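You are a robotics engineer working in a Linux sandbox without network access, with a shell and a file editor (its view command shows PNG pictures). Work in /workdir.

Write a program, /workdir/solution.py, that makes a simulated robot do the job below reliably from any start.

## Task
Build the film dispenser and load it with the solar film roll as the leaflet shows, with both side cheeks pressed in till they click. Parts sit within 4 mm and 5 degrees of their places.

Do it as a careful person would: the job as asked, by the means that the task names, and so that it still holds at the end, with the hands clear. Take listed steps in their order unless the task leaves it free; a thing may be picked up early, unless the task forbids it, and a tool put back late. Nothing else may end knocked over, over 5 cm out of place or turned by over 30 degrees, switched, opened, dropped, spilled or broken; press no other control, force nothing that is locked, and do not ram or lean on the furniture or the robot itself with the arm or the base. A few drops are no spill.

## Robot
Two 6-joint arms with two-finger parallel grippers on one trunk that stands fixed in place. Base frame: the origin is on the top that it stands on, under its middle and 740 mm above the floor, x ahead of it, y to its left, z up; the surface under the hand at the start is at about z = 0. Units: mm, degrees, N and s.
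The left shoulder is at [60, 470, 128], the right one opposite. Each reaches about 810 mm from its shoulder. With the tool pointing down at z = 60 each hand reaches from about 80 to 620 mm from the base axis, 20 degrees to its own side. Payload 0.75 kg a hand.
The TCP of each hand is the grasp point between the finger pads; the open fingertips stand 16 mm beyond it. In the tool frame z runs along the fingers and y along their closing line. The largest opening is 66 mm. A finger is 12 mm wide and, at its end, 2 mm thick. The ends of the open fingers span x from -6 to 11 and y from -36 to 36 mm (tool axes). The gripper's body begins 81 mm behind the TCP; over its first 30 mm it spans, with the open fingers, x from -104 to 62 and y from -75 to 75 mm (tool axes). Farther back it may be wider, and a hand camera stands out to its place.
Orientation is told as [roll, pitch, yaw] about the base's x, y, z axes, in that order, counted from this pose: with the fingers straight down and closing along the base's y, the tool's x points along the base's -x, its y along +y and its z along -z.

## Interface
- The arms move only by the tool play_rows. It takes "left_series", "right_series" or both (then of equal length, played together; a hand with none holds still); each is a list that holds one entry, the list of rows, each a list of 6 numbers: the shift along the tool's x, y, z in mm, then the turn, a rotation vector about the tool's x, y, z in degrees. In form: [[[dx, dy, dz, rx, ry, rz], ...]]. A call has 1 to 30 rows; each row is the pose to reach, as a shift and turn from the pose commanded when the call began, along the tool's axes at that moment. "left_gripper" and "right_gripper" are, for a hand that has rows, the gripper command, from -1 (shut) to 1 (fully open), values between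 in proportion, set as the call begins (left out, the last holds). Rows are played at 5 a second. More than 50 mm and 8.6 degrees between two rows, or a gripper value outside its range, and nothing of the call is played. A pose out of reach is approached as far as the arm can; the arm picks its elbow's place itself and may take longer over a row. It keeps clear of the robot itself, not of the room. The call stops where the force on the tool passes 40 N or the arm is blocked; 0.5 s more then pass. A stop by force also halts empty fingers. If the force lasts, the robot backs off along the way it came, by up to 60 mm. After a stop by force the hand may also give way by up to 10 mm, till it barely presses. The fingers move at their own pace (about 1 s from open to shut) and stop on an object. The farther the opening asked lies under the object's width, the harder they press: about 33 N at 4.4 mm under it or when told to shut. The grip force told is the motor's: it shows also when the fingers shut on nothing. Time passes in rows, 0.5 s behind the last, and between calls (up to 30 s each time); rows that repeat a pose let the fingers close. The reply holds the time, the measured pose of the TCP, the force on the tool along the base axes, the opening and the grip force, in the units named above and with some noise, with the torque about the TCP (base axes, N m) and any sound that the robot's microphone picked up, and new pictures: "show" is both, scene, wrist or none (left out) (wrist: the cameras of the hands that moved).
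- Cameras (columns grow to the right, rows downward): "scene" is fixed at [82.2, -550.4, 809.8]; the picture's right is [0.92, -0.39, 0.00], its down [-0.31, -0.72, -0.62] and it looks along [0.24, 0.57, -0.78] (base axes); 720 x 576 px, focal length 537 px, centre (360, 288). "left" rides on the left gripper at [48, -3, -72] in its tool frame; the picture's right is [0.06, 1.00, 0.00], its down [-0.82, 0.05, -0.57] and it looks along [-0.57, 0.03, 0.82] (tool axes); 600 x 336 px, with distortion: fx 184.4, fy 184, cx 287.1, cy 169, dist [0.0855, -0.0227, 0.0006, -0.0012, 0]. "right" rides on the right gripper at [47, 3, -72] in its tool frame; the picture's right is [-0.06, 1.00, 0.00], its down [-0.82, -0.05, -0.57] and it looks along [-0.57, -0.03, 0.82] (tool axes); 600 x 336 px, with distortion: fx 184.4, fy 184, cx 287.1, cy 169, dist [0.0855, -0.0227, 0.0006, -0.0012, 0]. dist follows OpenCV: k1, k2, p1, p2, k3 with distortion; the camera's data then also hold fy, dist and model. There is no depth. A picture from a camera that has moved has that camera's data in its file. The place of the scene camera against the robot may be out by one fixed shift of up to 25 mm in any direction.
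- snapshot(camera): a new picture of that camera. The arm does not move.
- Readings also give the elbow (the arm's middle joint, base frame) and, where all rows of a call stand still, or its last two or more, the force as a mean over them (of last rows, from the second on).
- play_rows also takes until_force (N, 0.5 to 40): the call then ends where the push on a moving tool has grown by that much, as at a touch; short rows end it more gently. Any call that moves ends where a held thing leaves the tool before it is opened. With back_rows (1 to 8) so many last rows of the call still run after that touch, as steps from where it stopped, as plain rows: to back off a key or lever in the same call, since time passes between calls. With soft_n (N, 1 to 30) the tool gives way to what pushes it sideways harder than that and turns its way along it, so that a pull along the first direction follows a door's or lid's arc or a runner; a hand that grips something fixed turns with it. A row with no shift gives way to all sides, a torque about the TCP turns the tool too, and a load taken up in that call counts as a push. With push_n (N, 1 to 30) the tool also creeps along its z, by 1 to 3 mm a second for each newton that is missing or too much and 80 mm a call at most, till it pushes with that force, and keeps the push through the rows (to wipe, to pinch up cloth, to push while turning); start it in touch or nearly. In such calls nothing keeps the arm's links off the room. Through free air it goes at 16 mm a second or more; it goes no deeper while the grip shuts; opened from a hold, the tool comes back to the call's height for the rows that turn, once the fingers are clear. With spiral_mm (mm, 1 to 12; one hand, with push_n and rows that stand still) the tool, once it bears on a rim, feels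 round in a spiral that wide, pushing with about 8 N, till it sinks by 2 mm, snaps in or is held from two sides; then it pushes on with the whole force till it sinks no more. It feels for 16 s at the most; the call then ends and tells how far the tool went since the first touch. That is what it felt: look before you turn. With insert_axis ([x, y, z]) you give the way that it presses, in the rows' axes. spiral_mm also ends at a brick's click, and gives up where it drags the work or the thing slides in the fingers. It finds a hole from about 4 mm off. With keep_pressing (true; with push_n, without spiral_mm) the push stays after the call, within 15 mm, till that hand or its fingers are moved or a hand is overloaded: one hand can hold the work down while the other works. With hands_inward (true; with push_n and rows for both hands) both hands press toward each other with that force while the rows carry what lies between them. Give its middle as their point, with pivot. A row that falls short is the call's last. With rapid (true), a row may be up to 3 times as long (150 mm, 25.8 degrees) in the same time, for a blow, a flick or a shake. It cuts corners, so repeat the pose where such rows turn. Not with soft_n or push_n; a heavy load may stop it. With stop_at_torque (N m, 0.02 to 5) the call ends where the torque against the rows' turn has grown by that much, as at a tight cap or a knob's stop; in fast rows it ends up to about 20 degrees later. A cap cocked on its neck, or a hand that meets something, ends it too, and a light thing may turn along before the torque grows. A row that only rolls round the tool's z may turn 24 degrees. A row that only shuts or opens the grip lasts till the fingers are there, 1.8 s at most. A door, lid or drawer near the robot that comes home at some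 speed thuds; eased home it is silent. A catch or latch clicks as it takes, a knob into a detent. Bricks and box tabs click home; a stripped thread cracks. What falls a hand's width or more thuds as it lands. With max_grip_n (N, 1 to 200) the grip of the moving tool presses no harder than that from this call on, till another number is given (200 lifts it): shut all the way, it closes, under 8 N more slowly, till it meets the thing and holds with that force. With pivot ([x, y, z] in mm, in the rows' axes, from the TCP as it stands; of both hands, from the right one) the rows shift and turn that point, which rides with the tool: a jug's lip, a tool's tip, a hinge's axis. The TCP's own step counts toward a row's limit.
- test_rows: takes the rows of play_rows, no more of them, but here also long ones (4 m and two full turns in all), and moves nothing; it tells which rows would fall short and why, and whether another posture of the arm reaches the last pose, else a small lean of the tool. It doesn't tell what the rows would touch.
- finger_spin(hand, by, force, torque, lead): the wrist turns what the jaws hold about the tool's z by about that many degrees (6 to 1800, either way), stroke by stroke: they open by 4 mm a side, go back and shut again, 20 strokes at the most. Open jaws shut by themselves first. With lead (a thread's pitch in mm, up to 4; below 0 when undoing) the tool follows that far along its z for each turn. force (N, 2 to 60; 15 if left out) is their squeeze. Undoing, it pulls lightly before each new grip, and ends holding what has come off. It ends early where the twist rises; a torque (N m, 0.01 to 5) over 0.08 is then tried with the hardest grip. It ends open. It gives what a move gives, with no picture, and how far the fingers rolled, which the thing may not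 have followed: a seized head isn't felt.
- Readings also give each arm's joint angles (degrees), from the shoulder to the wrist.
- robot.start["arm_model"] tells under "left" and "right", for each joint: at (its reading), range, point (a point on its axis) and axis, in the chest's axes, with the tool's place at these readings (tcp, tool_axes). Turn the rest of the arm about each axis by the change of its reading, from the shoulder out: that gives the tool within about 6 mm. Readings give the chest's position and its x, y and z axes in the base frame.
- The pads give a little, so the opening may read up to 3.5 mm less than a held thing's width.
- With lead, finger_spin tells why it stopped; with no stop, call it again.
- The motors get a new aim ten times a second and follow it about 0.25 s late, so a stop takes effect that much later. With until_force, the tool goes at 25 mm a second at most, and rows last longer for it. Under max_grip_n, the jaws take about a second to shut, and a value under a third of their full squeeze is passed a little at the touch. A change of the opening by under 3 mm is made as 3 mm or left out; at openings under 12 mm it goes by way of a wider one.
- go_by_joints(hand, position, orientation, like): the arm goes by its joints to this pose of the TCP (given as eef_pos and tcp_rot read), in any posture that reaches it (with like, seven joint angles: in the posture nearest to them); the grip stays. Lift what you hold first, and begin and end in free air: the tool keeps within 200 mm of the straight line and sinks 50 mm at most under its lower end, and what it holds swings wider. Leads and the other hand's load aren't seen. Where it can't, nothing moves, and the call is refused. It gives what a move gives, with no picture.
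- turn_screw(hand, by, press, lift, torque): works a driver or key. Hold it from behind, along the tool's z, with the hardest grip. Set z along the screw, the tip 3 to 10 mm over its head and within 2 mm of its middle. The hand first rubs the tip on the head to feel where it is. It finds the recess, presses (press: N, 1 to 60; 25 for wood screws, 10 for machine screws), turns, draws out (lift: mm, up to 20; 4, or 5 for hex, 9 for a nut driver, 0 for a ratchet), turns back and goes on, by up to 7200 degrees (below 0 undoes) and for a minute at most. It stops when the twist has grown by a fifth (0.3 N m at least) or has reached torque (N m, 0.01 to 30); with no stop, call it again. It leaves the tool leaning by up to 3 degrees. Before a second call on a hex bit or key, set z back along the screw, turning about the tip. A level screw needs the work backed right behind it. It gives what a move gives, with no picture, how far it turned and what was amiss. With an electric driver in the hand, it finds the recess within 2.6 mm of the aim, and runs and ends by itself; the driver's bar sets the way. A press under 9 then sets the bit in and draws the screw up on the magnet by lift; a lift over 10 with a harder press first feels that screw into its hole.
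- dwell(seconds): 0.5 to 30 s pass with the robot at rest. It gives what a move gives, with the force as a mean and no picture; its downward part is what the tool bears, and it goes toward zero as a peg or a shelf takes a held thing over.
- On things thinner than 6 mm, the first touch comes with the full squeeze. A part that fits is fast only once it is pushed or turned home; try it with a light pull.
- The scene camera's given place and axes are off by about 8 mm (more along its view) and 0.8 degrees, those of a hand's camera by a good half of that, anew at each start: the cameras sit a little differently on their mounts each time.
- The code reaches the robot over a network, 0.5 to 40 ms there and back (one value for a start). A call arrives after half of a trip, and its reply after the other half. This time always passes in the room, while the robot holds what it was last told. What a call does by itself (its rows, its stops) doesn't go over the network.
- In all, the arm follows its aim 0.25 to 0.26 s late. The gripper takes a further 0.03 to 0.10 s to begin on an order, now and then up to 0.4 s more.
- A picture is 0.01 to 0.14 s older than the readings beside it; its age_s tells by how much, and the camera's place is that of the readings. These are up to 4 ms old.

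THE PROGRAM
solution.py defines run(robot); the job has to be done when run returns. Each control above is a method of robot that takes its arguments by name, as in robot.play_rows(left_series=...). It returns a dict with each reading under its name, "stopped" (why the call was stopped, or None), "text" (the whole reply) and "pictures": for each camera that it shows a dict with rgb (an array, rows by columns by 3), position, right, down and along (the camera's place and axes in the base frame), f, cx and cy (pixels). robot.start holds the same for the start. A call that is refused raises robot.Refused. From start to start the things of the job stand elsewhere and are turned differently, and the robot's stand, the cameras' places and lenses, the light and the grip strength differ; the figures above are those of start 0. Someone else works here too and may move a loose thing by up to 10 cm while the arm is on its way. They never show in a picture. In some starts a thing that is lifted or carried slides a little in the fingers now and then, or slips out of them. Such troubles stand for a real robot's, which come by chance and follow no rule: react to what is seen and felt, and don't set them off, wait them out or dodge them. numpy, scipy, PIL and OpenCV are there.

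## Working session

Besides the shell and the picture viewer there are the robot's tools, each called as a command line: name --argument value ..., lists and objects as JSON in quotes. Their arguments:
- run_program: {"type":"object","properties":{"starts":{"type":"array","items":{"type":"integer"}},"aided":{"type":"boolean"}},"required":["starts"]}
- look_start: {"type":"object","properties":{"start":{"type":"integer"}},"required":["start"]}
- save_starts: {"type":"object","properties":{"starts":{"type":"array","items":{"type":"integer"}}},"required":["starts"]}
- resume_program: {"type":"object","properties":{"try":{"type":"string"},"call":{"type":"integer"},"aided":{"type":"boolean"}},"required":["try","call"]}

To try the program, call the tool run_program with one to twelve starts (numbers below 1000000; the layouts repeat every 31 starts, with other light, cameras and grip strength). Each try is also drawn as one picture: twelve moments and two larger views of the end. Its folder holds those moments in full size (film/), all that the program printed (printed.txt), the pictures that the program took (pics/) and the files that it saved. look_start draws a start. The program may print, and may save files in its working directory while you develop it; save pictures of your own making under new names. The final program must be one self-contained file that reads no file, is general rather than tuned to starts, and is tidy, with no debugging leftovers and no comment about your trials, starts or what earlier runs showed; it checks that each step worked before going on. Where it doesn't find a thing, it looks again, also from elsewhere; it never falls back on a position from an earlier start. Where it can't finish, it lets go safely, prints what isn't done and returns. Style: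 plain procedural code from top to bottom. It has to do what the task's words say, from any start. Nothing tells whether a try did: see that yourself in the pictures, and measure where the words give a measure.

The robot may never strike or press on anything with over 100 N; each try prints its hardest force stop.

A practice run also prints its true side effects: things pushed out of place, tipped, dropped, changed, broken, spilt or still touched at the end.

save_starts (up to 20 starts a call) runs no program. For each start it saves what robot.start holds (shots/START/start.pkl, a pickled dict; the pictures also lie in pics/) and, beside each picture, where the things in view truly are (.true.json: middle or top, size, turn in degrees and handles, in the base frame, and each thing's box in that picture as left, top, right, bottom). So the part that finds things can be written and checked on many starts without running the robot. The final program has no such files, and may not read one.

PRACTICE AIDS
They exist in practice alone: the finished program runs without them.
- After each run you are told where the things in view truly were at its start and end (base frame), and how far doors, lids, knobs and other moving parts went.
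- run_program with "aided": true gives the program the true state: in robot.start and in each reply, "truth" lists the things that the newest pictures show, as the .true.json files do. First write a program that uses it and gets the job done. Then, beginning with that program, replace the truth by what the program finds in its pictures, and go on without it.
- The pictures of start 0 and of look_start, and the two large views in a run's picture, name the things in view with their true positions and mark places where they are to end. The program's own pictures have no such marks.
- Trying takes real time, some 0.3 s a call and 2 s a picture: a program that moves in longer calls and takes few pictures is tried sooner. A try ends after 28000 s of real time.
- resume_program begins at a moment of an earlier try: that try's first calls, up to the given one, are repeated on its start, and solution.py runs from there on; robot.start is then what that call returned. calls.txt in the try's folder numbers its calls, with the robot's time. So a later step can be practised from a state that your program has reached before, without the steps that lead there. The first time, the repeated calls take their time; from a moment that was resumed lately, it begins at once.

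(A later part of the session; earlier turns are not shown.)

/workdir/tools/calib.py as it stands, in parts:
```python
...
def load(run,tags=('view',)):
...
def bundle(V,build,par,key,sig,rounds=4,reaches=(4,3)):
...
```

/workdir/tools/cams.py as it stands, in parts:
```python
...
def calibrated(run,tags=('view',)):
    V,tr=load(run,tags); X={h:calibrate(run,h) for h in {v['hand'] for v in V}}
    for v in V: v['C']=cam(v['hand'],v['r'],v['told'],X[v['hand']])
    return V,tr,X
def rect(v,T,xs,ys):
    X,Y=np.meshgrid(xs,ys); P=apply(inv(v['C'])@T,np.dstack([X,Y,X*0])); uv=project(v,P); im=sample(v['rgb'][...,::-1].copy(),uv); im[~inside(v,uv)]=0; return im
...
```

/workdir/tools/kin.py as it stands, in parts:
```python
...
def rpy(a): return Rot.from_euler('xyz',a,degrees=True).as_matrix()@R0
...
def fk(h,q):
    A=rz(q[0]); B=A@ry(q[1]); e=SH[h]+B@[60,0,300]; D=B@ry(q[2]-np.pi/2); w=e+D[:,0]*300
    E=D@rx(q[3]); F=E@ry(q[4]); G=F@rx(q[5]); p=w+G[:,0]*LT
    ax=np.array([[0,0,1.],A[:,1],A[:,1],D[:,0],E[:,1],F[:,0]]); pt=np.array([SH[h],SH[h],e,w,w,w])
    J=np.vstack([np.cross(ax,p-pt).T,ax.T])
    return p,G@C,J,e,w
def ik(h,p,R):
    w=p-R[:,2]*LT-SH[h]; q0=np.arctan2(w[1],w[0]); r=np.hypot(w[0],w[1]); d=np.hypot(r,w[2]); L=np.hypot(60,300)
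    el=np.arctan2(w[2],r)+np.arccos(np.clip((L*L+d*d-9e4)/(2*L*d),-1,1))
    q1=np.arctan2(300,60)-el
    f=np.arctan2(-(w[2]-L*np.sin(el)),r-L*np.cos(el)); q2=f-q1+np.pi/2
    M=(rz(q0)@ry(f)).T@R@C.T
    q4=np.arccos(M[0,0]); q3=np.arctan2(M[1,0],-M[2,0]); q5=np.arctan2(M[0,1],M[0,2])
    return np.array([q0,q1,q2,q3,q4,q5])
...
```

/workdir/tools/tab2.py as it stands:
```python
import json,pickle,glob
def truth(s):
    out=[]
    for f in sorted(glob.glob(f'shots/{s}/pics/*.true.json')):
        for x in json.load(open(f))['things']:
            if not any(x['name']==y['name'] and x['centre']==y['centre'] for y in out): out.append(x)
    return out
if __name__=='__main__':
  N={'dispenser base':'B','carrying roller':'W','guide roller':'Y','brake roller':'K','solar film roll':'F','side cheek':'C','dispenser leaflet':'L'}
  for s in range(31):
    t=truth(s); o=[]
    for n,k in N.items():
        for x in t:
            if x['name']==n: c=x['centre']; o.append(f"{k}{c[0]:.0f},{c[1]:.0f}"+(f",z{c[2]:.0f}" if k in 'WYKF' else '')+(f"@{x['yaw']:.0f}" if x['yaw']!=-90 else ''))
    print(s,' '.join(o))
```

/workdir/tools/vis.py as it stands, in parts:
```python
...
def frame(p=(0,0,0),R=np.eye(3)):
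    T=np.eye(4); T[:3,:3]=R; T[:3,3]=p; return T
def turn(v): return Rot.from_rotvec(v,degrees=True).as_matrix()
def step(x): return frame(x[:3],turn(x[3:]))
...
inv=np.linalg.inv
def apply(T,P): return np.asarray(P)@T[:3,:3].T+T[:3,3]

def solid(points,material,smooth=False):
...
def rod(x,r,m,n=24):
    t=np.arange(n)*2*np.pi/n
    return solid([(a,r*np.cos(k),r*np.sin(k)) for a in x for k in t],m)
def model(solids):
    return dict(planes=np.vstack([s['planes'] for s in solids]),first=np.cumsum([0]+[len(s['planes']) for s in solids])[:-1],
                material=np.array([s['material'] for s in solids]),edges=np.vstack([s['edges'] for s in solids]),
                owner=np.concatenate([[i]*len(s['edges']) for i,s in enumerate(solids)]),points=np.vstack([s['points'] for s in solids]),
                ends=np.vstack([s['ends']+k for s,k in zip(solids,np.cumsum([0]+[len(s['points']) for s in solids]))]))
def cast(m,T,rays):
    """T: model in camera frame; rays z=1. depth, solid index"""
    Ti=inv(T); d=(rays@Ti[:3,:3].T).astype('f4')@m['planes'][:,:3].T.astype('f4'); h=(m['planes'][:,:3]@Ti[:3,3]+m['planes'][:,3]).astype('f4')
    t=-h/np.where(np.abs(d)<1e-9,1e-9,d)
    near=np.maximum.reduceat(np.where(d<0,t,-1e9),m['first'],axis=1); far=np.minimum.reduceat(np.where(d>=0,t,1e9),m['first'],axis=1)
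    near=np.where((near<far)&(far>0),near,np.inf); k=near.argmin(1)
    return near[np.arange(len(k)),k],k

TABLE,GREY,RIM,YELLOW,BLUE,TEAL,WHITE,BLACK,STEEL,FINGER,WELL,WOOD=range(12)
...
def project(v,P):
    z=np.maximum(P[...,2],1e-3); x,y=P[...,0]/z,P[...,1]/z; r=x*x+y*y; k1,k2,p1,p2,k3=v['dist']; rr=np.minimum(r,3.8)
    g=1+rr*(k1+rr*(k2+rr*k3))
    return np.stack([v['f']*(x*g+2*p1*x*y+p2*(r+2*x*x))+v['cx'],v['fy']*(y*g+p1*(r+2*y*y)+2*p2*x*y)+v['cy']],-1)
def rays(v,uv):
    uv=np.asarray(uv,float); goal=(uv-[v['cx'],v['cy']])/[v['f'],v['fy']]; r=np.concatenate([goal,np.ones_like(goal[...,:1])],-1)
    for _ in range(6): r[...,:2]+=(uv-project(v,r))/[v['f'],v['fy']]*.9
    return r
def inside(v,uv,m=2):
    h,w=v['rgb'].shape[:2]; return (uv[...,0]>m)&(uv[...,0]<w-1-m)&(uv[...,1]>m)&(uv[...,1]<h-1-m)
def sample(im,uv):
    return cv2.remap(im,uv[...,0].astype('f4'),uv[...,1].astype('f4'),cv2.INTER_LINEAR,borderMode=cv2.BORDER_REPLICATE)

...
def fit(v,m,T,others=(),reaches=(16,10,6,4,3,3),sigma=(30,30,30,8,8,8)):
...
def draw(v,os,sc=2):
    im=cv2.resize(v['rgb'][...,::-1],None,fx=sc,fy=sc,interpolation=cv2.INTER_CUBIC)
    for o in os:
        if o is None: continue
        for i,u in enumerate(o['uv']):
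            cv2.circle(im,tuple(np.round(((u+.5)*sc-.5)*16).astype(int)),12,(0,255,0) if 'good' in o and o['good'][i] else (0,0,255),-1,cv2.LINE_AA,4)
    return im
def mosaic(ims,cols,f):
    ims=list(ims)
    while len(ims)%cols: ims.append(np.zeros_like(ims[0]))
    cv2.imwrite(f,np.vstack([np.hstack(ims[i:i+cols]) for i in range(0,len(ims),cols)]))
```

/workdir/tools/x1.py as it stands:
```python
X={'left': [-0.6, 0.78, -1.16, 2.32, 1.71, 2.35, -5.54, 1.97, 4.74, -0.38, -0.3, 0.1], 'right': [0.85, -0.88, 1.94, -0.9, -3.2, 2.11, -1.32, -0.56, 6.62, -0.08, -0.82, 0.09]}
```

View /workdir/view/d.png

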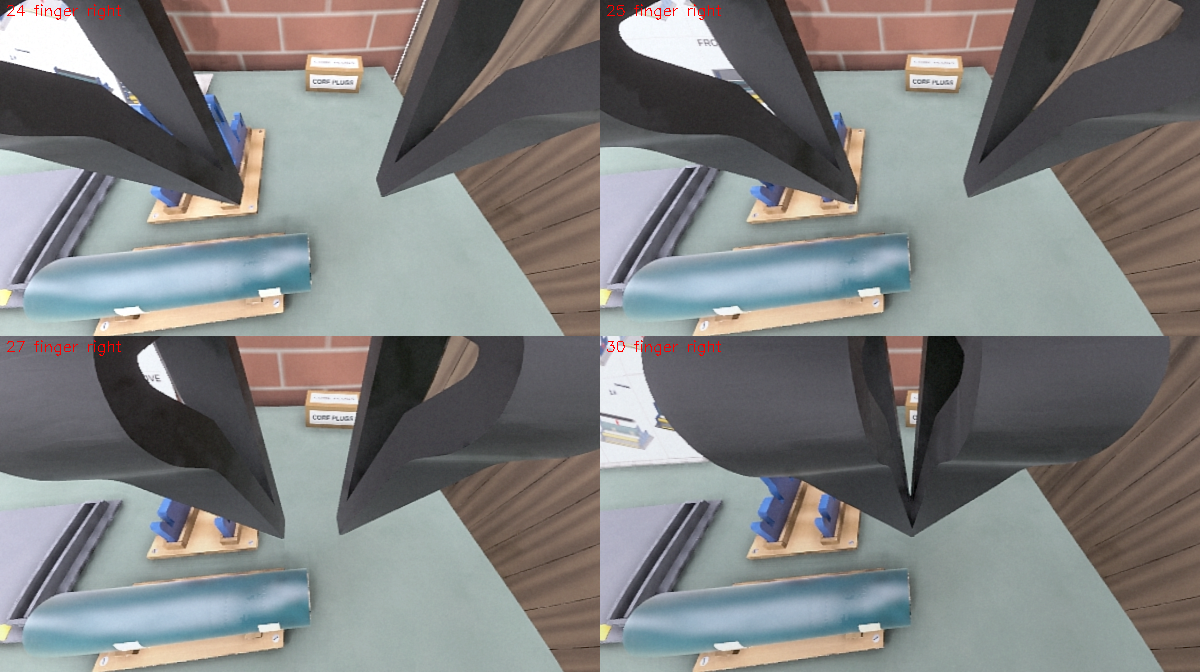

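View /workdir/view/c.png

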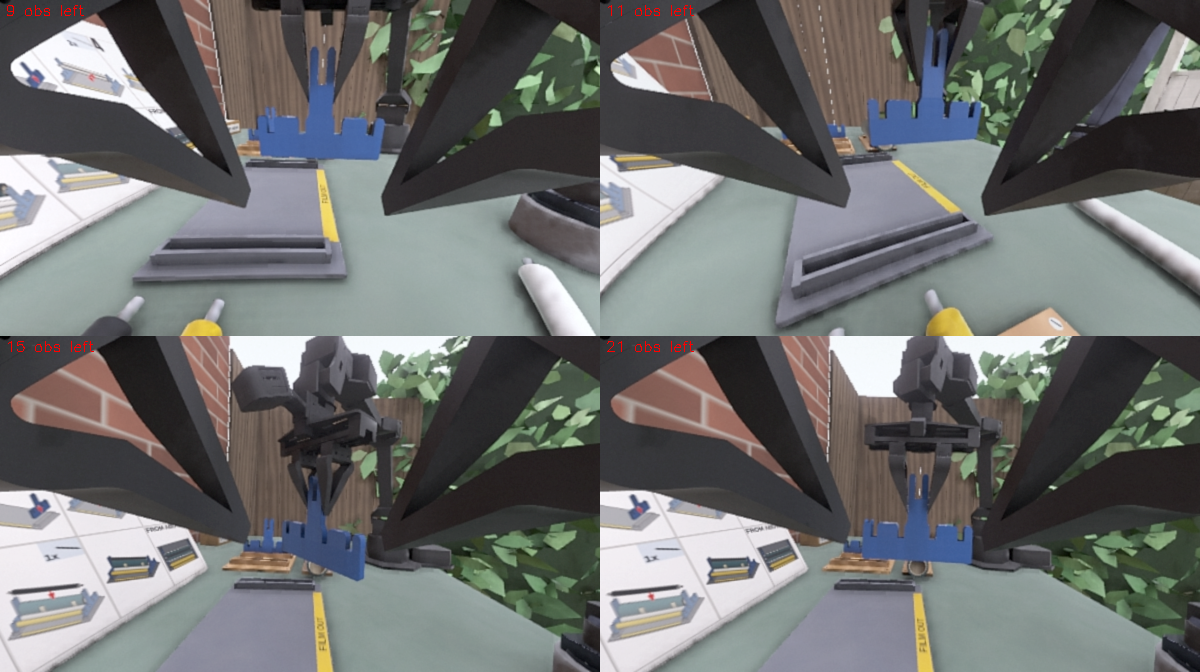

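```bash
cd /workdir; cat > tools/fingfit.py <<'E'
import sys; sys.path.insert(0,'tools')
from cams import *
from scipy.optimize import minimize
D=[]
for run in ('006_start1','006_start12','006_start21'):
    V,tr,X=calibrated(run,('finger',))
    for v in V:
        h=v['hand']; r=v['r']; q=ik(h,np.array(r[h+'_eef_pos']),rpy(r[h+'_tcp_rot']))
        T=frame(*fk(h,q+np.radians(X[h][:6]))[:2]); v['M']=inv(T)@v['C']; v['w']=r[h+'_gripper_width']
        a=v['abl']; v['dark']=((a[...,2]<-.55)&(abs(a[...,0]-.08)<.17)&(abs(a[...,1]-.1)<.17))[::3,::3]
        uv=np.dstack(np.meshgrid(np.arange(0,600,3),np.arange(0,336,3))).reshape(-1,2); v['rays']=rays(v,uv)
        D.append(v)
    print(run,{h:X[h][6:] for h in X})
def fingers(p,w):
    L=[(16,)+tuple(p[0:4]),(p[12],)+tuple(p[4:8]),(-81,)+tuple(p[8:12])]
    pts=lambda s,L:[(x,s*(y+w/2),z) for z,x0,x1,y0,y1 in L for x in (x0,x1) for y in (y0,y1)]
    return model([solid(pts(s,L[i:i+2]),FINGER) for s in (-1,1) for i in (0,1)])
def sil(p,v): return np.isfinite(cast(fingers(p,v['w']),inv(v['M']),v['rays'])[0]).reshape(v['dark'].shape)
sub=D[::3]
def cost(p): return sum(((s:=sil(p,v))&~v['dark']).sum()*.3+(~s&v['dark']).sum() for v in sub)
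p=np.array([-6,6,0,2.5,-20,17,1,19,-30,30,3,19,-38.]); c=cost(p)
for st in (2,2,1,1,.5):
    for i in range(13):
        for s in (st,-st):
            for _ in range(3):
                q=p.copy(); q[i]+=s; k=cost(q)
                if k<c: p,c=q,k
                else: break
    print(c,p)
ims=[]
for v in [D[i] for i in (0,3,9,16,24,33)]:
    im=v['rgb'][...,::-1].copy(); s=cv2.resize(sil(p,v).astype('uint8'),(600,336),interpolation=0)
    cv2.drawContours(im,cv2.findContours(s,1,1)[0],-1,(0,0,255),1,offset=(-1,-1)); ims.append(cv2.resize(im,None,fx=.7,fy=.7))
mosaic(ims,3,'view/c.png')
E
time python3 tools/fingfit.py
```

```text
006_start1 {'right': array([-1.32, -0.56,  6.62, -0.08, -0.82,  0.09]), 'left': array([-5.54,  1.97,  4.74, -0.38, -0.3 ,  0.1 ])}
006_start12 {'right': array([ 3.25,  2.33,  2.  , -0.18, -0.15,  0.07]), 'left': array([1.18, 0.13, 1.82, 0.06, 0.15, 0.11])}
006_start21 {}
11482.800000000001 [  0.   12.    0.    8.5 -14.   23.    3.   25.  -30.   36.    9.   25.  -34. ]
10706.7 [ -4.    6.    0.    4.5 -16.   23.    3.   25.  -32.   38.   11.   23.  -36. ]
10500.6 [ -2.    7.    0.    1.5 -18.   23.    4.   26.  -31.   40.   11.   20.  -37. ]
10386.699999999999 [ -3.    7.    0.    2.5 -20.   23.    4.   26.  -31.   42.   13.   18.  -37. ]
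10377.2 [ -2.    7.    0.    2.5 -20.   23.    4.   26.  -30.5  42.   13.   18.  -37. ]Traceback (most recent call last):
  File "/workdir/tools/fingfit.py", line 31, in <module>
    for v in [D[i] for i in (0,3,9,16,24,33)]:
              ~^^^
IndexError: list index out of range

real	0m34.304s
user	1m1.041s
sys	0m0.507s
```

View /workdir/view/c.png

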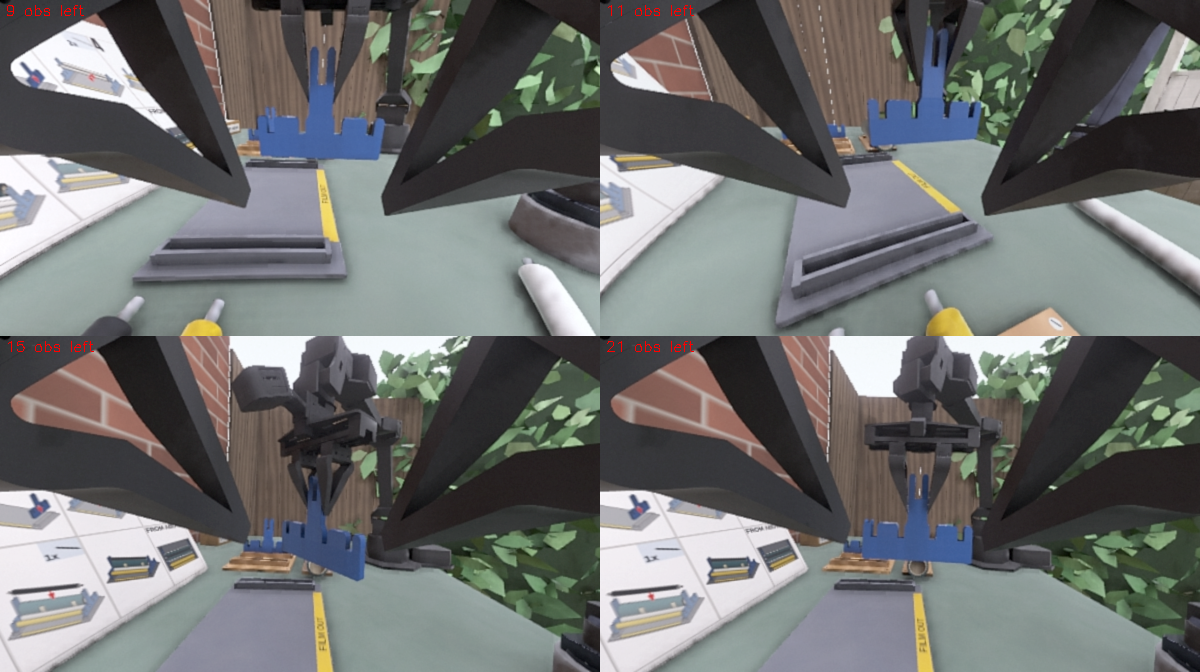

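```bash
cd /workdir; python3 - <<'E'
import re
s=open('tools/fingfit.py').read()
a=s.index('sub=D[::3]'); b=s.index('ims=[]')
s=s[:a]+"p=np.array([-4,7,0,2.5,-20,23,3,25,-30.5,42,11,18,-37.])\n"+s[b:].replace('(0,3,9,16,24,33)','(0,3,6,9,16,27)')
exec(s)
E
```

```text
006_start1 {'left': array([-5.54,  1.97,  4.74, -0.38, -0.3 ,  0.1 ]), 'right': array([-1.32, -0.56,  6.62, -0.08, -0.82,  0.09])}
006_start12 {'left': array([1.18, 0.13, 1.82, 0.06, 0.15, 0.11]), 'right': array([ 3.25,  2.33,  2.  , -0.18, -0.15,  0.07])}
006_start21 {}
```

View /workdir/view/c.png

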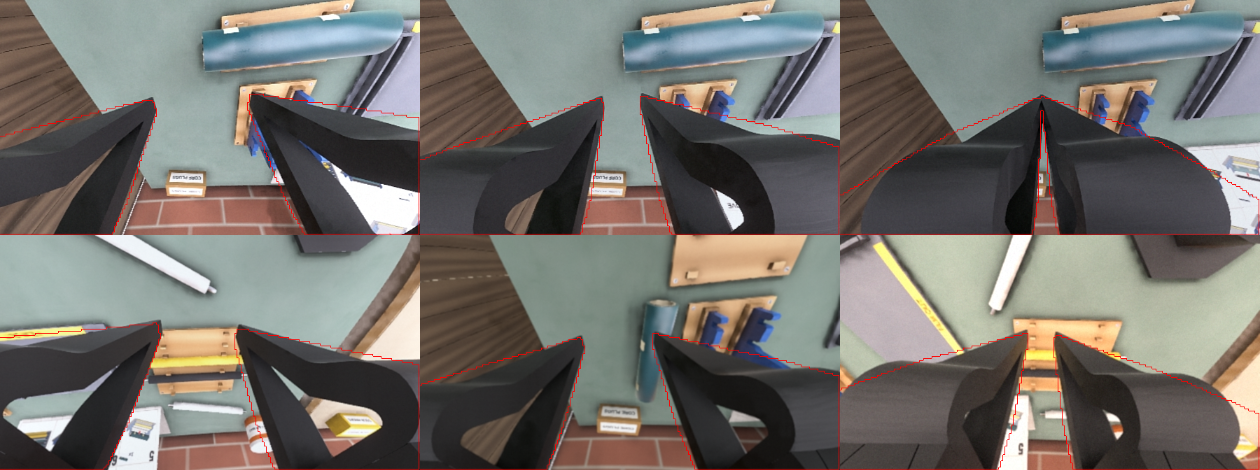

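```bash
cd /workdir; cat > tools/body.py <<'E'
import sys; sys.path.insert(0,'tools')
from calib import *
from kin import *
exec(open('tools/x1.py').read()); X={h:np.array(x) for h,x in X.items()}
def tool(h,r): q=ik(h,np.array(r[h+'_eef_pos']),rpy(r[h+'_tcp_rot'])); return frame(*fk(h,q+np.radians(X[h][:6]))[:2]),frame(*fk(h,q)[:2])
V,tr=load('008_start1',('obs',))
ims=[]
for i in (5,6,7,8):
    v=V[i]; a,b=tool('left',v['r']); v['C']=a@step(X['left'][6:])@inv(b)@v['told']; T=tool('right',v['r'])[0]
    e=apply(inv(T),v['C'][:3,3]); print(e)
    ax=1 if abs(e[1])<abs(e[0]) else 0
    u,z=np.meshgrid(np.arange(-130,130,.8),np.arange(-260,30,.8)); P=np.zeros(u.shape+(3,)); P[...,ax]=u; P[...,2]=z
    im=sample((255*(v['rgb'][...,::-1]/255.)**.55).astype('uint8'),project(v,apply(inv(v['C'])@T,P)))
    for k in range(-100,101,50): cv2.line(im,(int((k+130)/.8),0),(int((k+130)/.8),400),(0,0,255))
    for k in range(-250,1,50): cv2.line(im,(0,int((k+260)/.8)),(400,int((k+260)/.8)),(0,0,255))
    cv2.putText(im,'xy'[ax],(5,25),0,.8,(0,255,0)); ims.append(im)
mosaic(ims,4,'view/c.png')
E
python3 tools/body.py
```

```text
[-183.64  185.15   -6.52]
[  1.66 260.15  -1.2 ]
[185.8  182.57  -4.36]
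[259.56  -2.33  -0.79]
```

View /workdir/view/c.png

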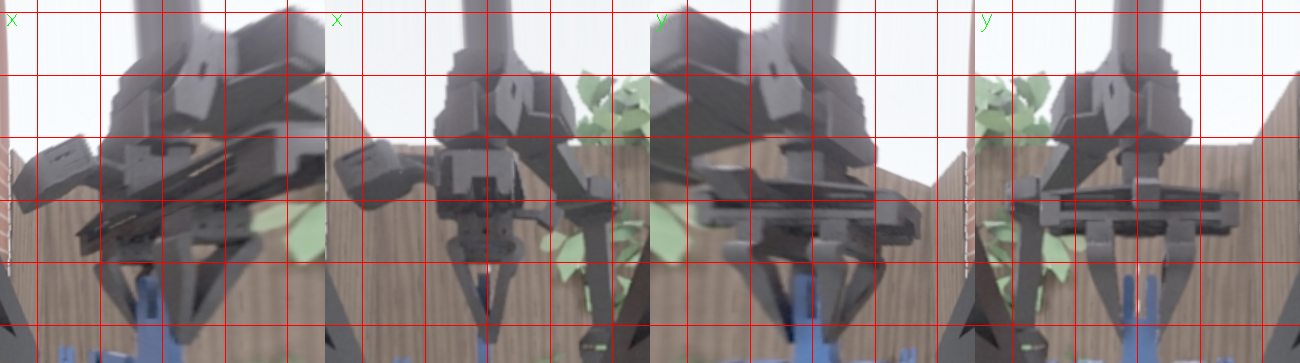

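```bash
cd /workdir; cat > tools/misc.py <<'E'
import sys; sys.path.insert(0,'tools')
from cams import *
import calib
from tab2 import truth
def leaf(p): return model([solid([(x,y+d,z) for x in (-p['w'],p['w']) for y,z in ((p['y0'],0),(p['y1'],p['h'])) for d in (0,3)],WHITE)])
def roller(p,c=WHITE): return model([rod((-p['L'],p['L']),p['r'],c),rod((-p['P'],p['P']),p['rp'],STEEL,12)])
W=[];R=[];F_=[]
for run,s in (('006_start1',1),('006_start12',12)):
    V,tr,X=calibrated(run); tr=truth(s)
    for v in V:
        for t in tr:
            w=dict(v); c=t['centre']
            if 'leaflet' in t['name']: w['T0']=w['T']=inv(v['C'])@frame(c[:2]+[0],turn([0,0,t['yaw']])); W.append(w)
            if 'carry' in t['name']: w['T0']=w['T']=inv(v['C'])@frame(c,turn([0,0,t['yaw']])); R.append(w)
            if 'film' in t['name']: w['T0']=w['T']=inv(v['C'])@frame(c,turn([0,0,t['yaw']])); F_.append(w)
calib.fit=lambda v,m,T,others,reaches:fit(v,m,v['T0'],others,reaches,sigma=(2,2,2,.5,.5,.5))
p=dict(w=210,y0=-96,y1=40,h=265)
best=[]
for y1 in range(-20,100,10):
    m=leaf({**p,'y1':y1}); n=0
    for v in W[::3]:
        T,o=fit(v,m,v['T0'],reaches=(4,),sigma=(2,2,2,.5,.5,.5)); n+=0 if o is None else o['good'].sum()
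    best.append((n,y1))
print(best); p['y1']=max(best)[1]
bundle(W,leaf,p,'T',{},rounds=3)
q=dict(L=120,r=11,P=138,rp=4); bundle(R,roller,q,'T',{},rounds=4)
f=lambda p:model([rod((-p['L'],p['L']),p['r'],TEAL,32)]); bundle(F_,f,dict(L=119,r=27),'T',{},rounds=3)
top=lambda W,n:sorted([v for v in W if v['o'] is not None],key=lambda v:-len(v['o']['P']))[:n]
mosaic([draw(v,[v['o']],1) for v in top(W,2)+top(R,2)+top(F_,2)],2,'view/c.png')
E
python3 tools/misc.py
```

```text
[(np.int64(742), -20), (np.int64(744), -10), (np.int64(762), 0), (np.int64(788), 10), (np.int64(818), 20), (np.int64(862), 30), (np.int64(921), 40), (np.int64(994), 50), (np.int64(957), 60), (np.int64(841), 70), (np.int64(789), 80), (np.int64(747), 90)]
35 [0.93 0.32] {'w': 210.59, 'y0': -96.58, 'y1': 50.18, 'h': 264.96}
34 [0.95 0.31] {'w': 210.78, 'y0': -96.98, 'y1': 50.38, 'h': 265.02}
33 [0.97 0.3 ] {'w': 210.9, 'y0': -97.22, 'y1': 50.5, 'h': 265.04}
sd [2.35 3.59 4.71 3.77]
11 [0.7  0.35] {'L': 120.05, 'r': 10.88, 'P': 137.07, 'rp': 3.69}
11 [0.73 0.36] {'L': 118.8, 'r': 11.01, 'P': 135.45, 'rp': 3.63}
11 [0.73 0.35] {'L': 118.5, 'r': 10.83, 'P': 135.22, 'rp': 3.56}
11 [0.74 0.36] {'L': 118.12, 'r': 10.86, 'P': 134.91, 'rp': 3.56}
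sd [2.81 0.29 2.94 0.22]
5 [0.66 0.33] {'L': 120.4, 'r': 25.81}
3 [0.83 0.33] {'L': 120.91, 'r': 25.07}
4 [0.83 0.3 ] {'L': 121.01, 'r': 24.92}
sd [4.29 1.16]
```

View /workdir/view/c.png

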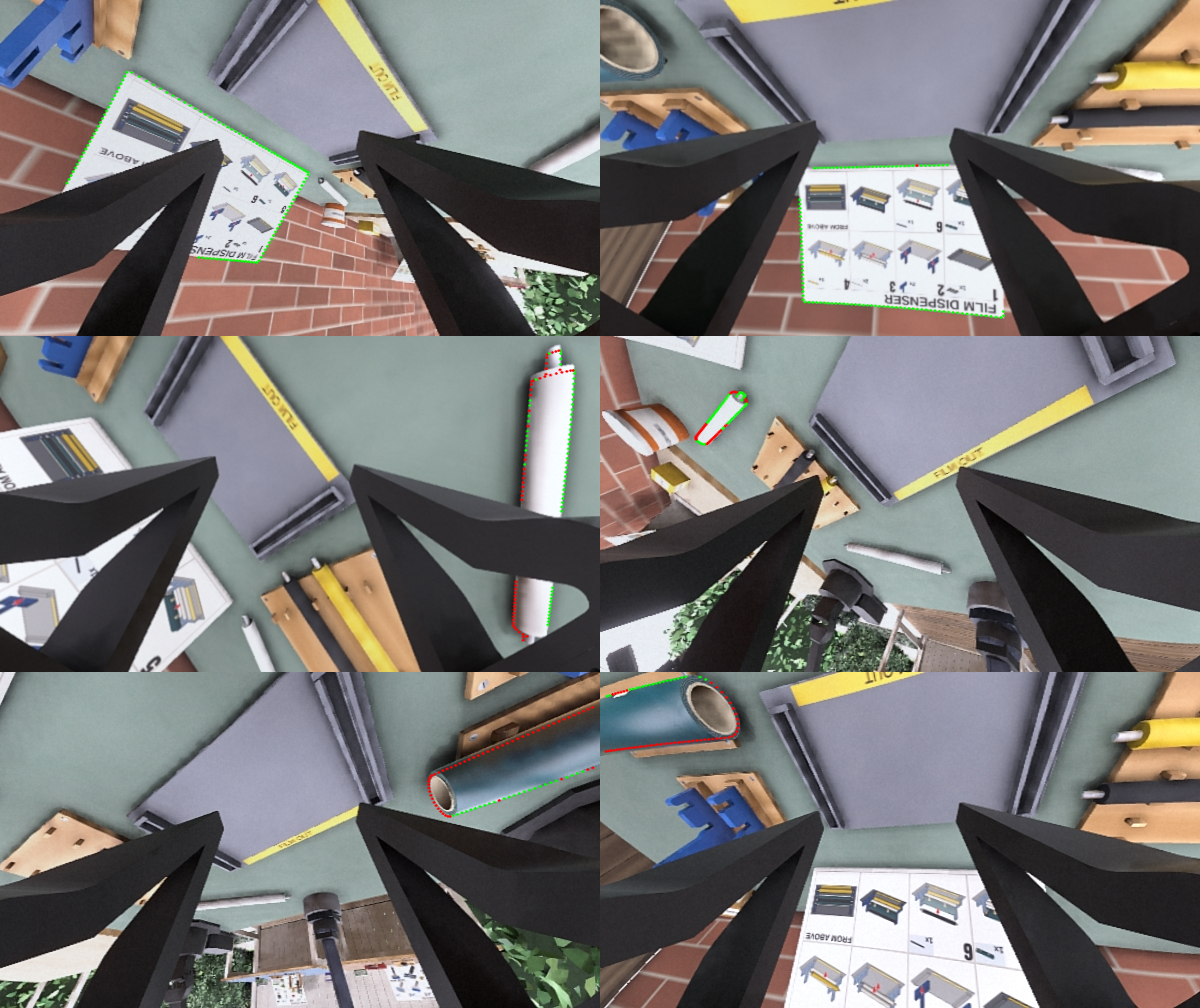

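```bash
mkdir -p /workdir/src; cd /workdir/src; cat > 1_geometry.py <<'E'
"""Builds the film dispenser and loads it with the solar film roll.

The hand cameras find the parts and, by looking at the base, measure the errors of the arms. One hand
then fetches a part while the other one watches it being lined up with its seat. Poses are 4 x 4
matrices; lengths are in mm, angles in degrees, forces in N.
"""
from itertools import product
from types import SimpleNamespace as Record

import cv2
import numpy as np
from numpy.linalg import inv, norm
from scipy.optimize import least_squares
from scipy.spatial import ConvexHull
from scipy.spatial.transform import Rotation


class Trouble(Exception):
    """A step did not go as planned."""


# ---------------------------------------------------------------- poses

X, Y, Z = range(3)


def shift(x, y, z):
    pose = np.zeros(np.broadcast(x, y, z).shape + (4, 4)) + np.eye(4)
    pose[..., X, 3], pose[..., Y, 3], pose[..., Z, 3] = x, y, z
    return pose


def turn(axis, angle):
    pose = np.zeros(np.shape(angle) + (4, 4)) + np.eye(4)
    i, j = (axis + 1) % 3, (axis + 2) % 3
    pose[..., i, i] = pose[..., j, j] = np.cos(np.radians(angle))
    pose[..., j, i] = np.sin(np.radians(angle))
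    pose[..., i, j] = -pose[..., j, i]
    return pose


def step(change):
    """The pose for a shift and a rotation vector."""
    change = np.array(change, float)
    pose = shift(*change.T[:3])
    pose[..., :3, :3] = Rotation.from_rotvec(change[..., 3:], degrees=True).as_matrix()
    return pose


def unstep(pose):
    rotation = Rotation.from_matrix(pose[..., :3, :3]).as_rotvec(degrees=True)
    return np.concatenate([pose[..., :3, 3], rotation], -1)


def apply(pose, points):
    return points @ pose[..., :3, :3].swapaxes(-1, -2) + pose[..., None, :3, 3]


def unit(vectors):
    return vectors / (norm(vectors, axis=-1, keepdims=True) + 1e-12)


E
cat > 2_shapes.py <<'E'
# ---------------------------------------------------------------- shapes of the things

GREY, RIM, YELLOW, BLUE, TEAL, WHITE, BLACK, OTHER = range(8)


def solid(points, colour):
    """A convex body: its bounding planes, and its edges as two ends and two face normals."""
    points = np.array(points, float)
    hull = ConvexHull(points)
    faces = np.round(hull.equations, 5) + 0.0
    edges = []
    for i, corners in enumerate(hull.simplices):
        for k, j in enumerate(hull.neighbors[i]):
            skin_side = np.ptp(points[:, Z]) < 0.3 and max(faces[i, Z], faces[j, Z]) < 0.9
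            if j > i and faces[i, :3] @ faces[j, :3] < 0.9999 and not skin_side:
                edges.append([*points[np.delete(corners, k)], faces[i, :3], faces[j, :3]])
    return Record(planes=np.unique(faces, axis=0), first=np.array([0]), colour=np.array([colour]),
                  edges=np.array(edges), owner=np.zeros(len(edges), int))


def box(x, y, z, colour):
    return solid(list(product(x, y, z)), colour)


def rod(half_length, radius, colour, sides=24):
    angles = np.arange(sides) * 2 * np.pi / sides
    ring = radius * np.c_[np.cos(angles), np.sin(angles)]
    return solid([(x, y, z) for x in (-half_length, half_length) for y, z in ring], colour)


def join(shapes):
    planes = np.cumsum([0] + [len(shape.planes) for shape in shapes])
    bodies = np.cumsum([0] + [len(shape.first) for shape in shapes])
    return Record(planes=np.vstack([shape.planes for shape in shapes]),
                  first=np.concatenate([shape.first + n for shape, n in zip(shapes, planes)]),
                  colour=np.concatenate([shape.colour for shape in shapes]),
                  edges=np.vstack([shape.edges for shape in shapes]),
                  owner=np.concatenate([shape.owner + n for shape, n in zip(shapes, bodies)]))


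def placed(shape, pose):
    edges = shape.edges @ pose[:3, :3].T
    edges[:, :2] += pose[:3, 3]
    return Record(planes=shape.planes @ inv(pose), first=shape.first, colour=shape.colour, edges=edges,
                  owner=shape.owner)


def cast(shape, eye, rays, margin=0.0):
    """How far each ray runs until it meets the shape (inf: never), and which body it meets."""
    rate = rays.astype('f4') @ shape.planes[:, :3].T.astype('f4')
    height = (shape.planes[:, :3] @ eye + shape.planes[:, 3] - margin).astype('f4')
    crossing = -height / np.where(abs(rate) < 1e-9, 1e-9, rate)
    entry = np.maximum.reduceat(np.where(rate <= -1e-9, crossing, -1e9), shape.first, axis=1)
    leave = np.minimum.reduceat(np.where(rate > -1e-9, crossing, 1e9), shape.first, axis=1)
    entry = np.where((entry < leave) & (leave > 0), entry, np.inf)
    return entry.min(1), entry.argmin(1)


def distance_to(shape, points):
    """A lower bound of each point's distance from the shape."""
    planes = shape.planes.astype('f4')
    heights = planes[:, :3] @ points.reshape(-1, 3).T.astype('f4') + planes[:, 3:]
    bodies = [body.max(0) for body in np.split(heights, shape.first[1:])]
    return np.min(bodies, axis=0).reshape(points.shape[:-1])


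PLATE_TOP, END_WALL_TOP, SIDE_WALL_TOP = 5.8, 17.8, 20.4
CHANNEL_X, CHANNEL_Y = 128.3, 2.6
CHEEK_FOOT = 72.0  # below the cheek's origin, which is where the fingers pinch its tower
INNER_NOTCH, OUTER_NOTCH, NOTCH_FLOOR = 22.1, 60.3, 30.0
ROLLER_RADIUS, PIN_RADIUS, FILM_RADIUS = 11.0, 4.0, 27.0


def base_shape():
    """x runs from channel to channel, and the FILM OUT stripe lies towards -y."""
    channel = []
    for side in (-1, 1):
        section = [(5.5, PLATE_TOP), (5.5, END_WALL_TOP), (7.1, SIDE_WALL_TOP - 0.1),
                   (11.6, SIDE_WALL_TOP - 0.1), (11.6, PLATE_TOP)]
        end = (side * 75.85, side * 81.2)
        channel += [solid([(side * x, y, z) for x, z in section for y in (-76.5, 76.5)], GREY),
                    box((side * 7.1, side * 11.6), (-76.5, 76.5), (SIDE_WALL_TOP - 0.1, SIDE_WALL_TOP), RIM),
                    box((-11.4, 11.4), end, (PLATE_TOP, END_WALL_TOP - 0.1), GREY),
                    box((-11.4, 11.4), end, (END_WALL_TOP - 0.1, END_WALL_TOP), RIM)]
    return join([box((-150, 150), (-92.5, 92.5), (0, PLATE_TOP), GREY),
                 box((-110.8, 110.8), (-91.4, -74.4), (PLATE_TOP, PLATE_TOP + 0.2), YELLOW),
                 *[placed(join(channel), shift(x, CHANNEL_Y, 0)) for x in (-CHANNEL_X, CHANNEL_X)]])


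def cheek_shape():
    """x runs through the cheek, y along its foot."""
    def tooth(left, right, low, top):
        return [(left, low), (right, low), (right, top - 4.4), (right - 2.6, top), (left + 2.6, top),
                (left, top - 4.4)]

    teeth = [tooth(INNER_NOTCH + 4.7, OUTER_NOTCH - 4.7, 20, 50), tooth(OUTER_NOTCH + 4.7, 75, 20, 50),
             tooth(4.6, 13.5, 70, 120)]
    halves = [[(75, 0), (75, NOTCH_FLOOR)], [(17.4, 20), (17.4, 46), (13.5, 54)], [(13.5, 40), (13.5, 84.8)]]
    profiles = teeth + [[(-y, z) for y, z in profile] for profile in teeth]
    profiles += [half + [(-y, z) for y, z in half] for half in halves]
    return join([solid([(x, y, z - CHEEK_FOOT) for x in (-5, 5) for y, z in profile], BLUE)
                 for profile in profiles])


def roller_shape(colour):
    return join([rod(120, ROLLER_RADIUS, colour), rod(138, PIN_RADIUS, OTHER, 8)])


def fingers_shape(width):
    """Both fingers in the tool's frame, from cross sections along them."""
    sections = [(16, (-4, 7), (0, 2.5)), (-37, (-20, 23), (3, 25)), (-55, (-26, 36), (4, 20)),
                (-81, (-30, 38), (4, 20))]
    return join([solid([(x, side * (y + width / 2), z) for z, xs, ys in sections[i:i + 2]
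                        for x in xs for y in ys], OTHER) for side in (-1, 1) for i in range(3)])


def row_of_balls(start, end, count):
    """Balls (x, y, z, radius) stand for whatever moves when room is checked."""
    return np.linspace(start, end, count)


BASE = base_shape()
CHEEK = cheek_shape()
CHEEK_IN_STAND = join([CHEEK, box((-11, 11), (-81, 81), (-9 - CHEEK_FOOT, 14 - CHEEK_FOOT), OTHER)])
FILM_ROLL = rod(119, FILM_RADIUS, TEAL, 32)
LEAFLET = join([solid([(x, y + back, z) for x in (-210, 210) for y, z in ((-97, 0), (50.5, 265))
                       for back in (0, 3)], WHITE),
                solid([(x, y, z) for x in (-190, 190) for y, z in ((-90, 0), (40, 235), (97, 0))], OTHER)])
CHEEK_BALLS = np.vstack([row_of_balls((0, -68, z - CHEEK_FOOT, 8), (0, 68, z - CHEEK_FOOT, 8), 9)
                         for z in (8, 42)] + [row_of_balls((0, 0, -10, 14), (0, 0, 36, 14), 3)])
ROLLER_BALLS = row_of_balls((-128, 0, 0, 12), (128, 0, 0, 12), 17)
FILM_BALLS = row_of_balls((-103, 0, 0, 30), (103, 0, 0, 30), 9)


E
cat > 3_arm.py <<'E'
# ---------------------------------------------------------------- model of an arm

SHOULDERS = {'left': (60, 470, 128), 'right': (60, -470, 128)}
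UPPER_ARM, FOREARM, HAND = (60, 0, 300), 300, 199.7
LOWEST_JOINTS = np.array([-165, -98, 30, -120, 12, -168])
HIGHEST_JOINTS = np.array([165, 65, 168, 120, 120, 168])
STIFFNESS = np.radians([43e3, 265e3, 227e3, 10.4e3, 37e3, 10.4e3])  # N mm per degree
OPEN = 66.0
HAND_BALLS = np.vstack([row_of_balls((-14, -60, -97, 22), (-14, 60, -97, 22), 6),
                        row_of_balls((12, -60, -97, 22), (12, 60, -97, 22), 6),
                        row_of_balls((-55, 0, -122, 30), (-92, 0, -118, 36), 2),
                        row_of_balls((30, 0, -92, 14), (48, 0, -86, 18), 2),
                        row_of_balls((0, 0, -135, 44), (0, 0, -200, 48), 3)])
FINGER_BALLS = np.vstack([row_of_balls((side * 4, 1.5, 14, 2), (side * 13, 13, -40, 12), 6)
                          for side in (-1, 1)] + [(-16, 12, -62, 14), (16, 12, -62, 14)])


def links(arm, q):
    """The frame behind each joint; the last one is the tool's."""
    q = np.moveaxis(np.asarray(q, float), -1, 0)
    waist = shift(*SHOULDERS[arm.name]) @ turn(Z, q[0])
    upper = waist @ turn(Y, q[1])
    elbow = upper @ shift(*UPPER_ARM) @ turn(Y, q[2] - 90)
    twist = elbow @ shift(FOREARM, 0, 0) @ turn(X, q[3])
    wrist = twist @ turn(Y, q[4])
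    return waist, upper, elbow, twist, wrist, wrist @ turn(X, q[5]) @ shift(HAND, 0, 0) @ turn(Y, 90)


def tool_pose(arm, q=None):
    return links(arm, arm.q if q is None else q)[-1]


def joints_for(arm, pose):
    """Joint angles with the elbow up. A pose beyond the reach gives a stretched elbow."""
    x, y, z = np.moveaxis(pose[..., :3, 3] - HAND * pose[..., :3, Z] - SHOULDERS[arm.name], -1, 0)
    radius, upper = np.hypot(x, y), norm(UPPER_ARM)
    span = np.hypot(radius, z)
    cosine = (upper ** 2 + span ** 2 - FOREARM ** 2) / (2 * upper * span)
    rise = np.arctan2(z, radius) + np.arccos(np.clip(cosine, -1, 1))
    waist = np.degrees(np.arctan2(y, x))
    shoulder = np.degrees(np.arctan2(UPPER_ARM[Z], UPPER_ARM[X]) - rise)
    dip = np.degrees(np.arctan2(upper * np.sin(rise) - z, radius - upper * np.cos(rise)))
    hand = turn(Y, -dip) @ turn(Z, -waist) @ pose @ turn(Y, -90)
    wrist = np.degrees([np.arctan2(hand[..., Y, X], -hand[..., Z, X]), np.arccos(hand[..., X, X].clip(-1, 1)),
                        np.arctan2(hand[..., X, Y], hand[..., X, Z])])
    return np.stack([waist, shoulder, dip - shoulder + 90, *wrist], -1)


def joint_room(q):
    """Degrees left before the nearest joint limit."""
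    return np.minimum(q - LOWEST_JOINTS, HIGHEST_JOINTS - q).min(-1)


def friction_band(arm, q):
    """Middle and half width of the range by which a resting joint's command may differ from its angle."""
    waist, _, elbow, twist, _, _ = links(arm, q)
    upper_load = (inv(waist) @ twist)[X, 3] / 400
    fore_load = waist[:3, X] @ elbow[:3, X]
    high = np.array([0.11, 0.22 - 0.34 * upper_load, -0.04 * fore_load, 0.14, 0.18, 0.2])
    low = np.array([-0.11, 0.3 - 1.93 * upper_load, -0.93 * fore_load, -0.14, -0.18, -0.2])
    return (high + low) / 2, np.maximum(0.43 * (high - low), 0.05)


def give_under(arm, q, force):
    """How far beyond its angle each joint must be commanded for the tool to push with this force."""
    frames = links(arm, q)
    tip = frames[-1][:3, 3]
    levers = [np.cross(frame[:3, axis], tip - frame[:3, 3]) for frame, axis in zip(frames, (Z, Y, Y, X, Y, Z))]
    return np.array(levers) @ force / STIFFNESS


def carry_balls(pose, balls):
    centres = apply(pose, balls[:, :3])
    return np.concatenate([centres, np.broadcast_to(balls[:, 3:], centres.shape[:-1] + (1,))], -1)


def limb_balls(arm, q):
    _, upper, elbow, _, _, _ = links(arm, q)
    return np.concatenate([carry_balls(upper, row_of_balls((0, 0, 110, 40), (20, 0, 300, 50), 5)),
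                           carry_balls(elbow, row_of_balls((0, 0, 0, 48), (250, 0, 0, 42), 7))], -2)


def hand_balls(width):
    finger = FINGER_BALLS + (0, width / 2, 0, 0)
    return np.vstack([HAND_BALLS, finger, finger * (1, -1, 1, 1)])


def pedestal_balls(arm):
    x, y, z = SHOULDERS[arm.name]
    return np.array([(x, y, 0, 110), (x, y, z - 20, 70)])


E
cd ..; python3 - <<'E'
import sys; sys.path.insert(0,'tools')
from cams import *
# mast geometry: show rectified planes x-z at y=0
ims=[]
for run in ('006_start1','006_start12'):
    V,tr,X=calibrated(run)
    for h in ('left','right'): print(run,h,np.round([v['table'] for v in V if v['hand']==h][:7],2).tolist())
    sc=[]
    for v in V:
        P=apply(inv(v['C']),np.array([[0,0,50.],[-100,0,300]])); uv=project(v,P)
        if inside(v,uv[:1]).all() and P[0,2]>50 and abs(v['C'][1,3])>100 and sample(v['mask'],uv[None])[0][0]<.5: sc.append(v)
    print([v['C'][:3,3].round() for v in sc])
    for v in sc[:3]:
        im=rect(v,frame([0,0,0],turn([90,0,0])),np.arange(-300,200,2.),np.arange(600,-20,-2.))
        for x in range(-300,200,100): cv2.line(im,((x+300)//2,0),((x+300)//2,700),(0,0,255))
        for z in range(0,600,100): cv2.line(im,(0,(600-z)//2),(900,(600-z)//2),(0,0,255))
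        ims.append(im)
mosaic(ims,len(ims),'view/c.png')
E
```

```text
006_start1 left [[-0.10000000149011612, -0.019999999552965164, 153.24000549316406], [-0.10000000149011612, -0.019999999552965164, 162.67999267578125], [-0.10000000149011612, -0.019999999552965164, 153.66000366210938], [-0.09000000357627869, -0.019999999552965164, 157.0800018310547], [-0.10000000149011612, -0.029999999329447746, 147.83999633789062], [-0.10000000149011612, -0.029999999329447746, 145.61000061035156], [-0.10000000149011612, -0.019999999552965164, 170.7100067138672]]
006_start1 right [[-0.10000000149011612, -0.019999999552965164, 181.1199951171875], [-0.10000000149011612, -0.019999999552965164, 166.74000549316406], [-0.10000000149011612, -0.019999999552965164, 201.55999755859375], [-0.10000000149011612, -0.019999999552965164, 154.3000030517578], [-0.09000000357627869, -0.019999999552965164, 176.24000549316406], [-0.10000000149011612, -0.019999999552965164, 173.3800048828125], [-0.10000000149011612, -0.019999999552965164, 143.8300018310547]]
[array([ 503., -170.,  201.]), array([ 389., -141.,  207.]), array([ 489., -264.,  240.]), array([ 369., -161.,  225.]), array([ 480., -422.,  248.])]
006_start12 left [[-0.029999999329447746, -0.10999999940395355, 180.44000244140625], [-0.029999999329447746, -0.10999999940395355, 159.38999938964844], [-0.029999999329447746, -0.10999999940395355, 177.4600067138672], [-0.029999999329447746, -0.11999999731779099, 150.63999938964844], [-0.029999999329447746, -0.10999999940395355, 175.1199951171875], [-0.029999999329447746, -0.11999999731779099, 179.8800048828125], [-0.029999999329447746, -0.11999999731779099, 169.33999633789062]]
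006_start12 right [[-0.11999999731779099, -0.05999999865889549, 129.89999389648438], [-0.10999999940395355, -0.05999999865889549, 150.5800018310547], [-0.11999999731779099, -0.05999999865889549, 133.05999755859375], [-0.10999999940395355, -0.05999999865889549, 140.66000366210938], [-0.10999999940395355, -0.07000000029802322, 135.52000427246094], [-0.10999999940395355, -0.05000000074505806, 149.1199951171875], [-0.10999999940395355, -0.05999999865889549, 147.47000122070312]]
[array([ 389., -354.,  282.]), array([185., 127., 273.]), array([234., 188., 281.]), array([446., 130., 247.])]
```

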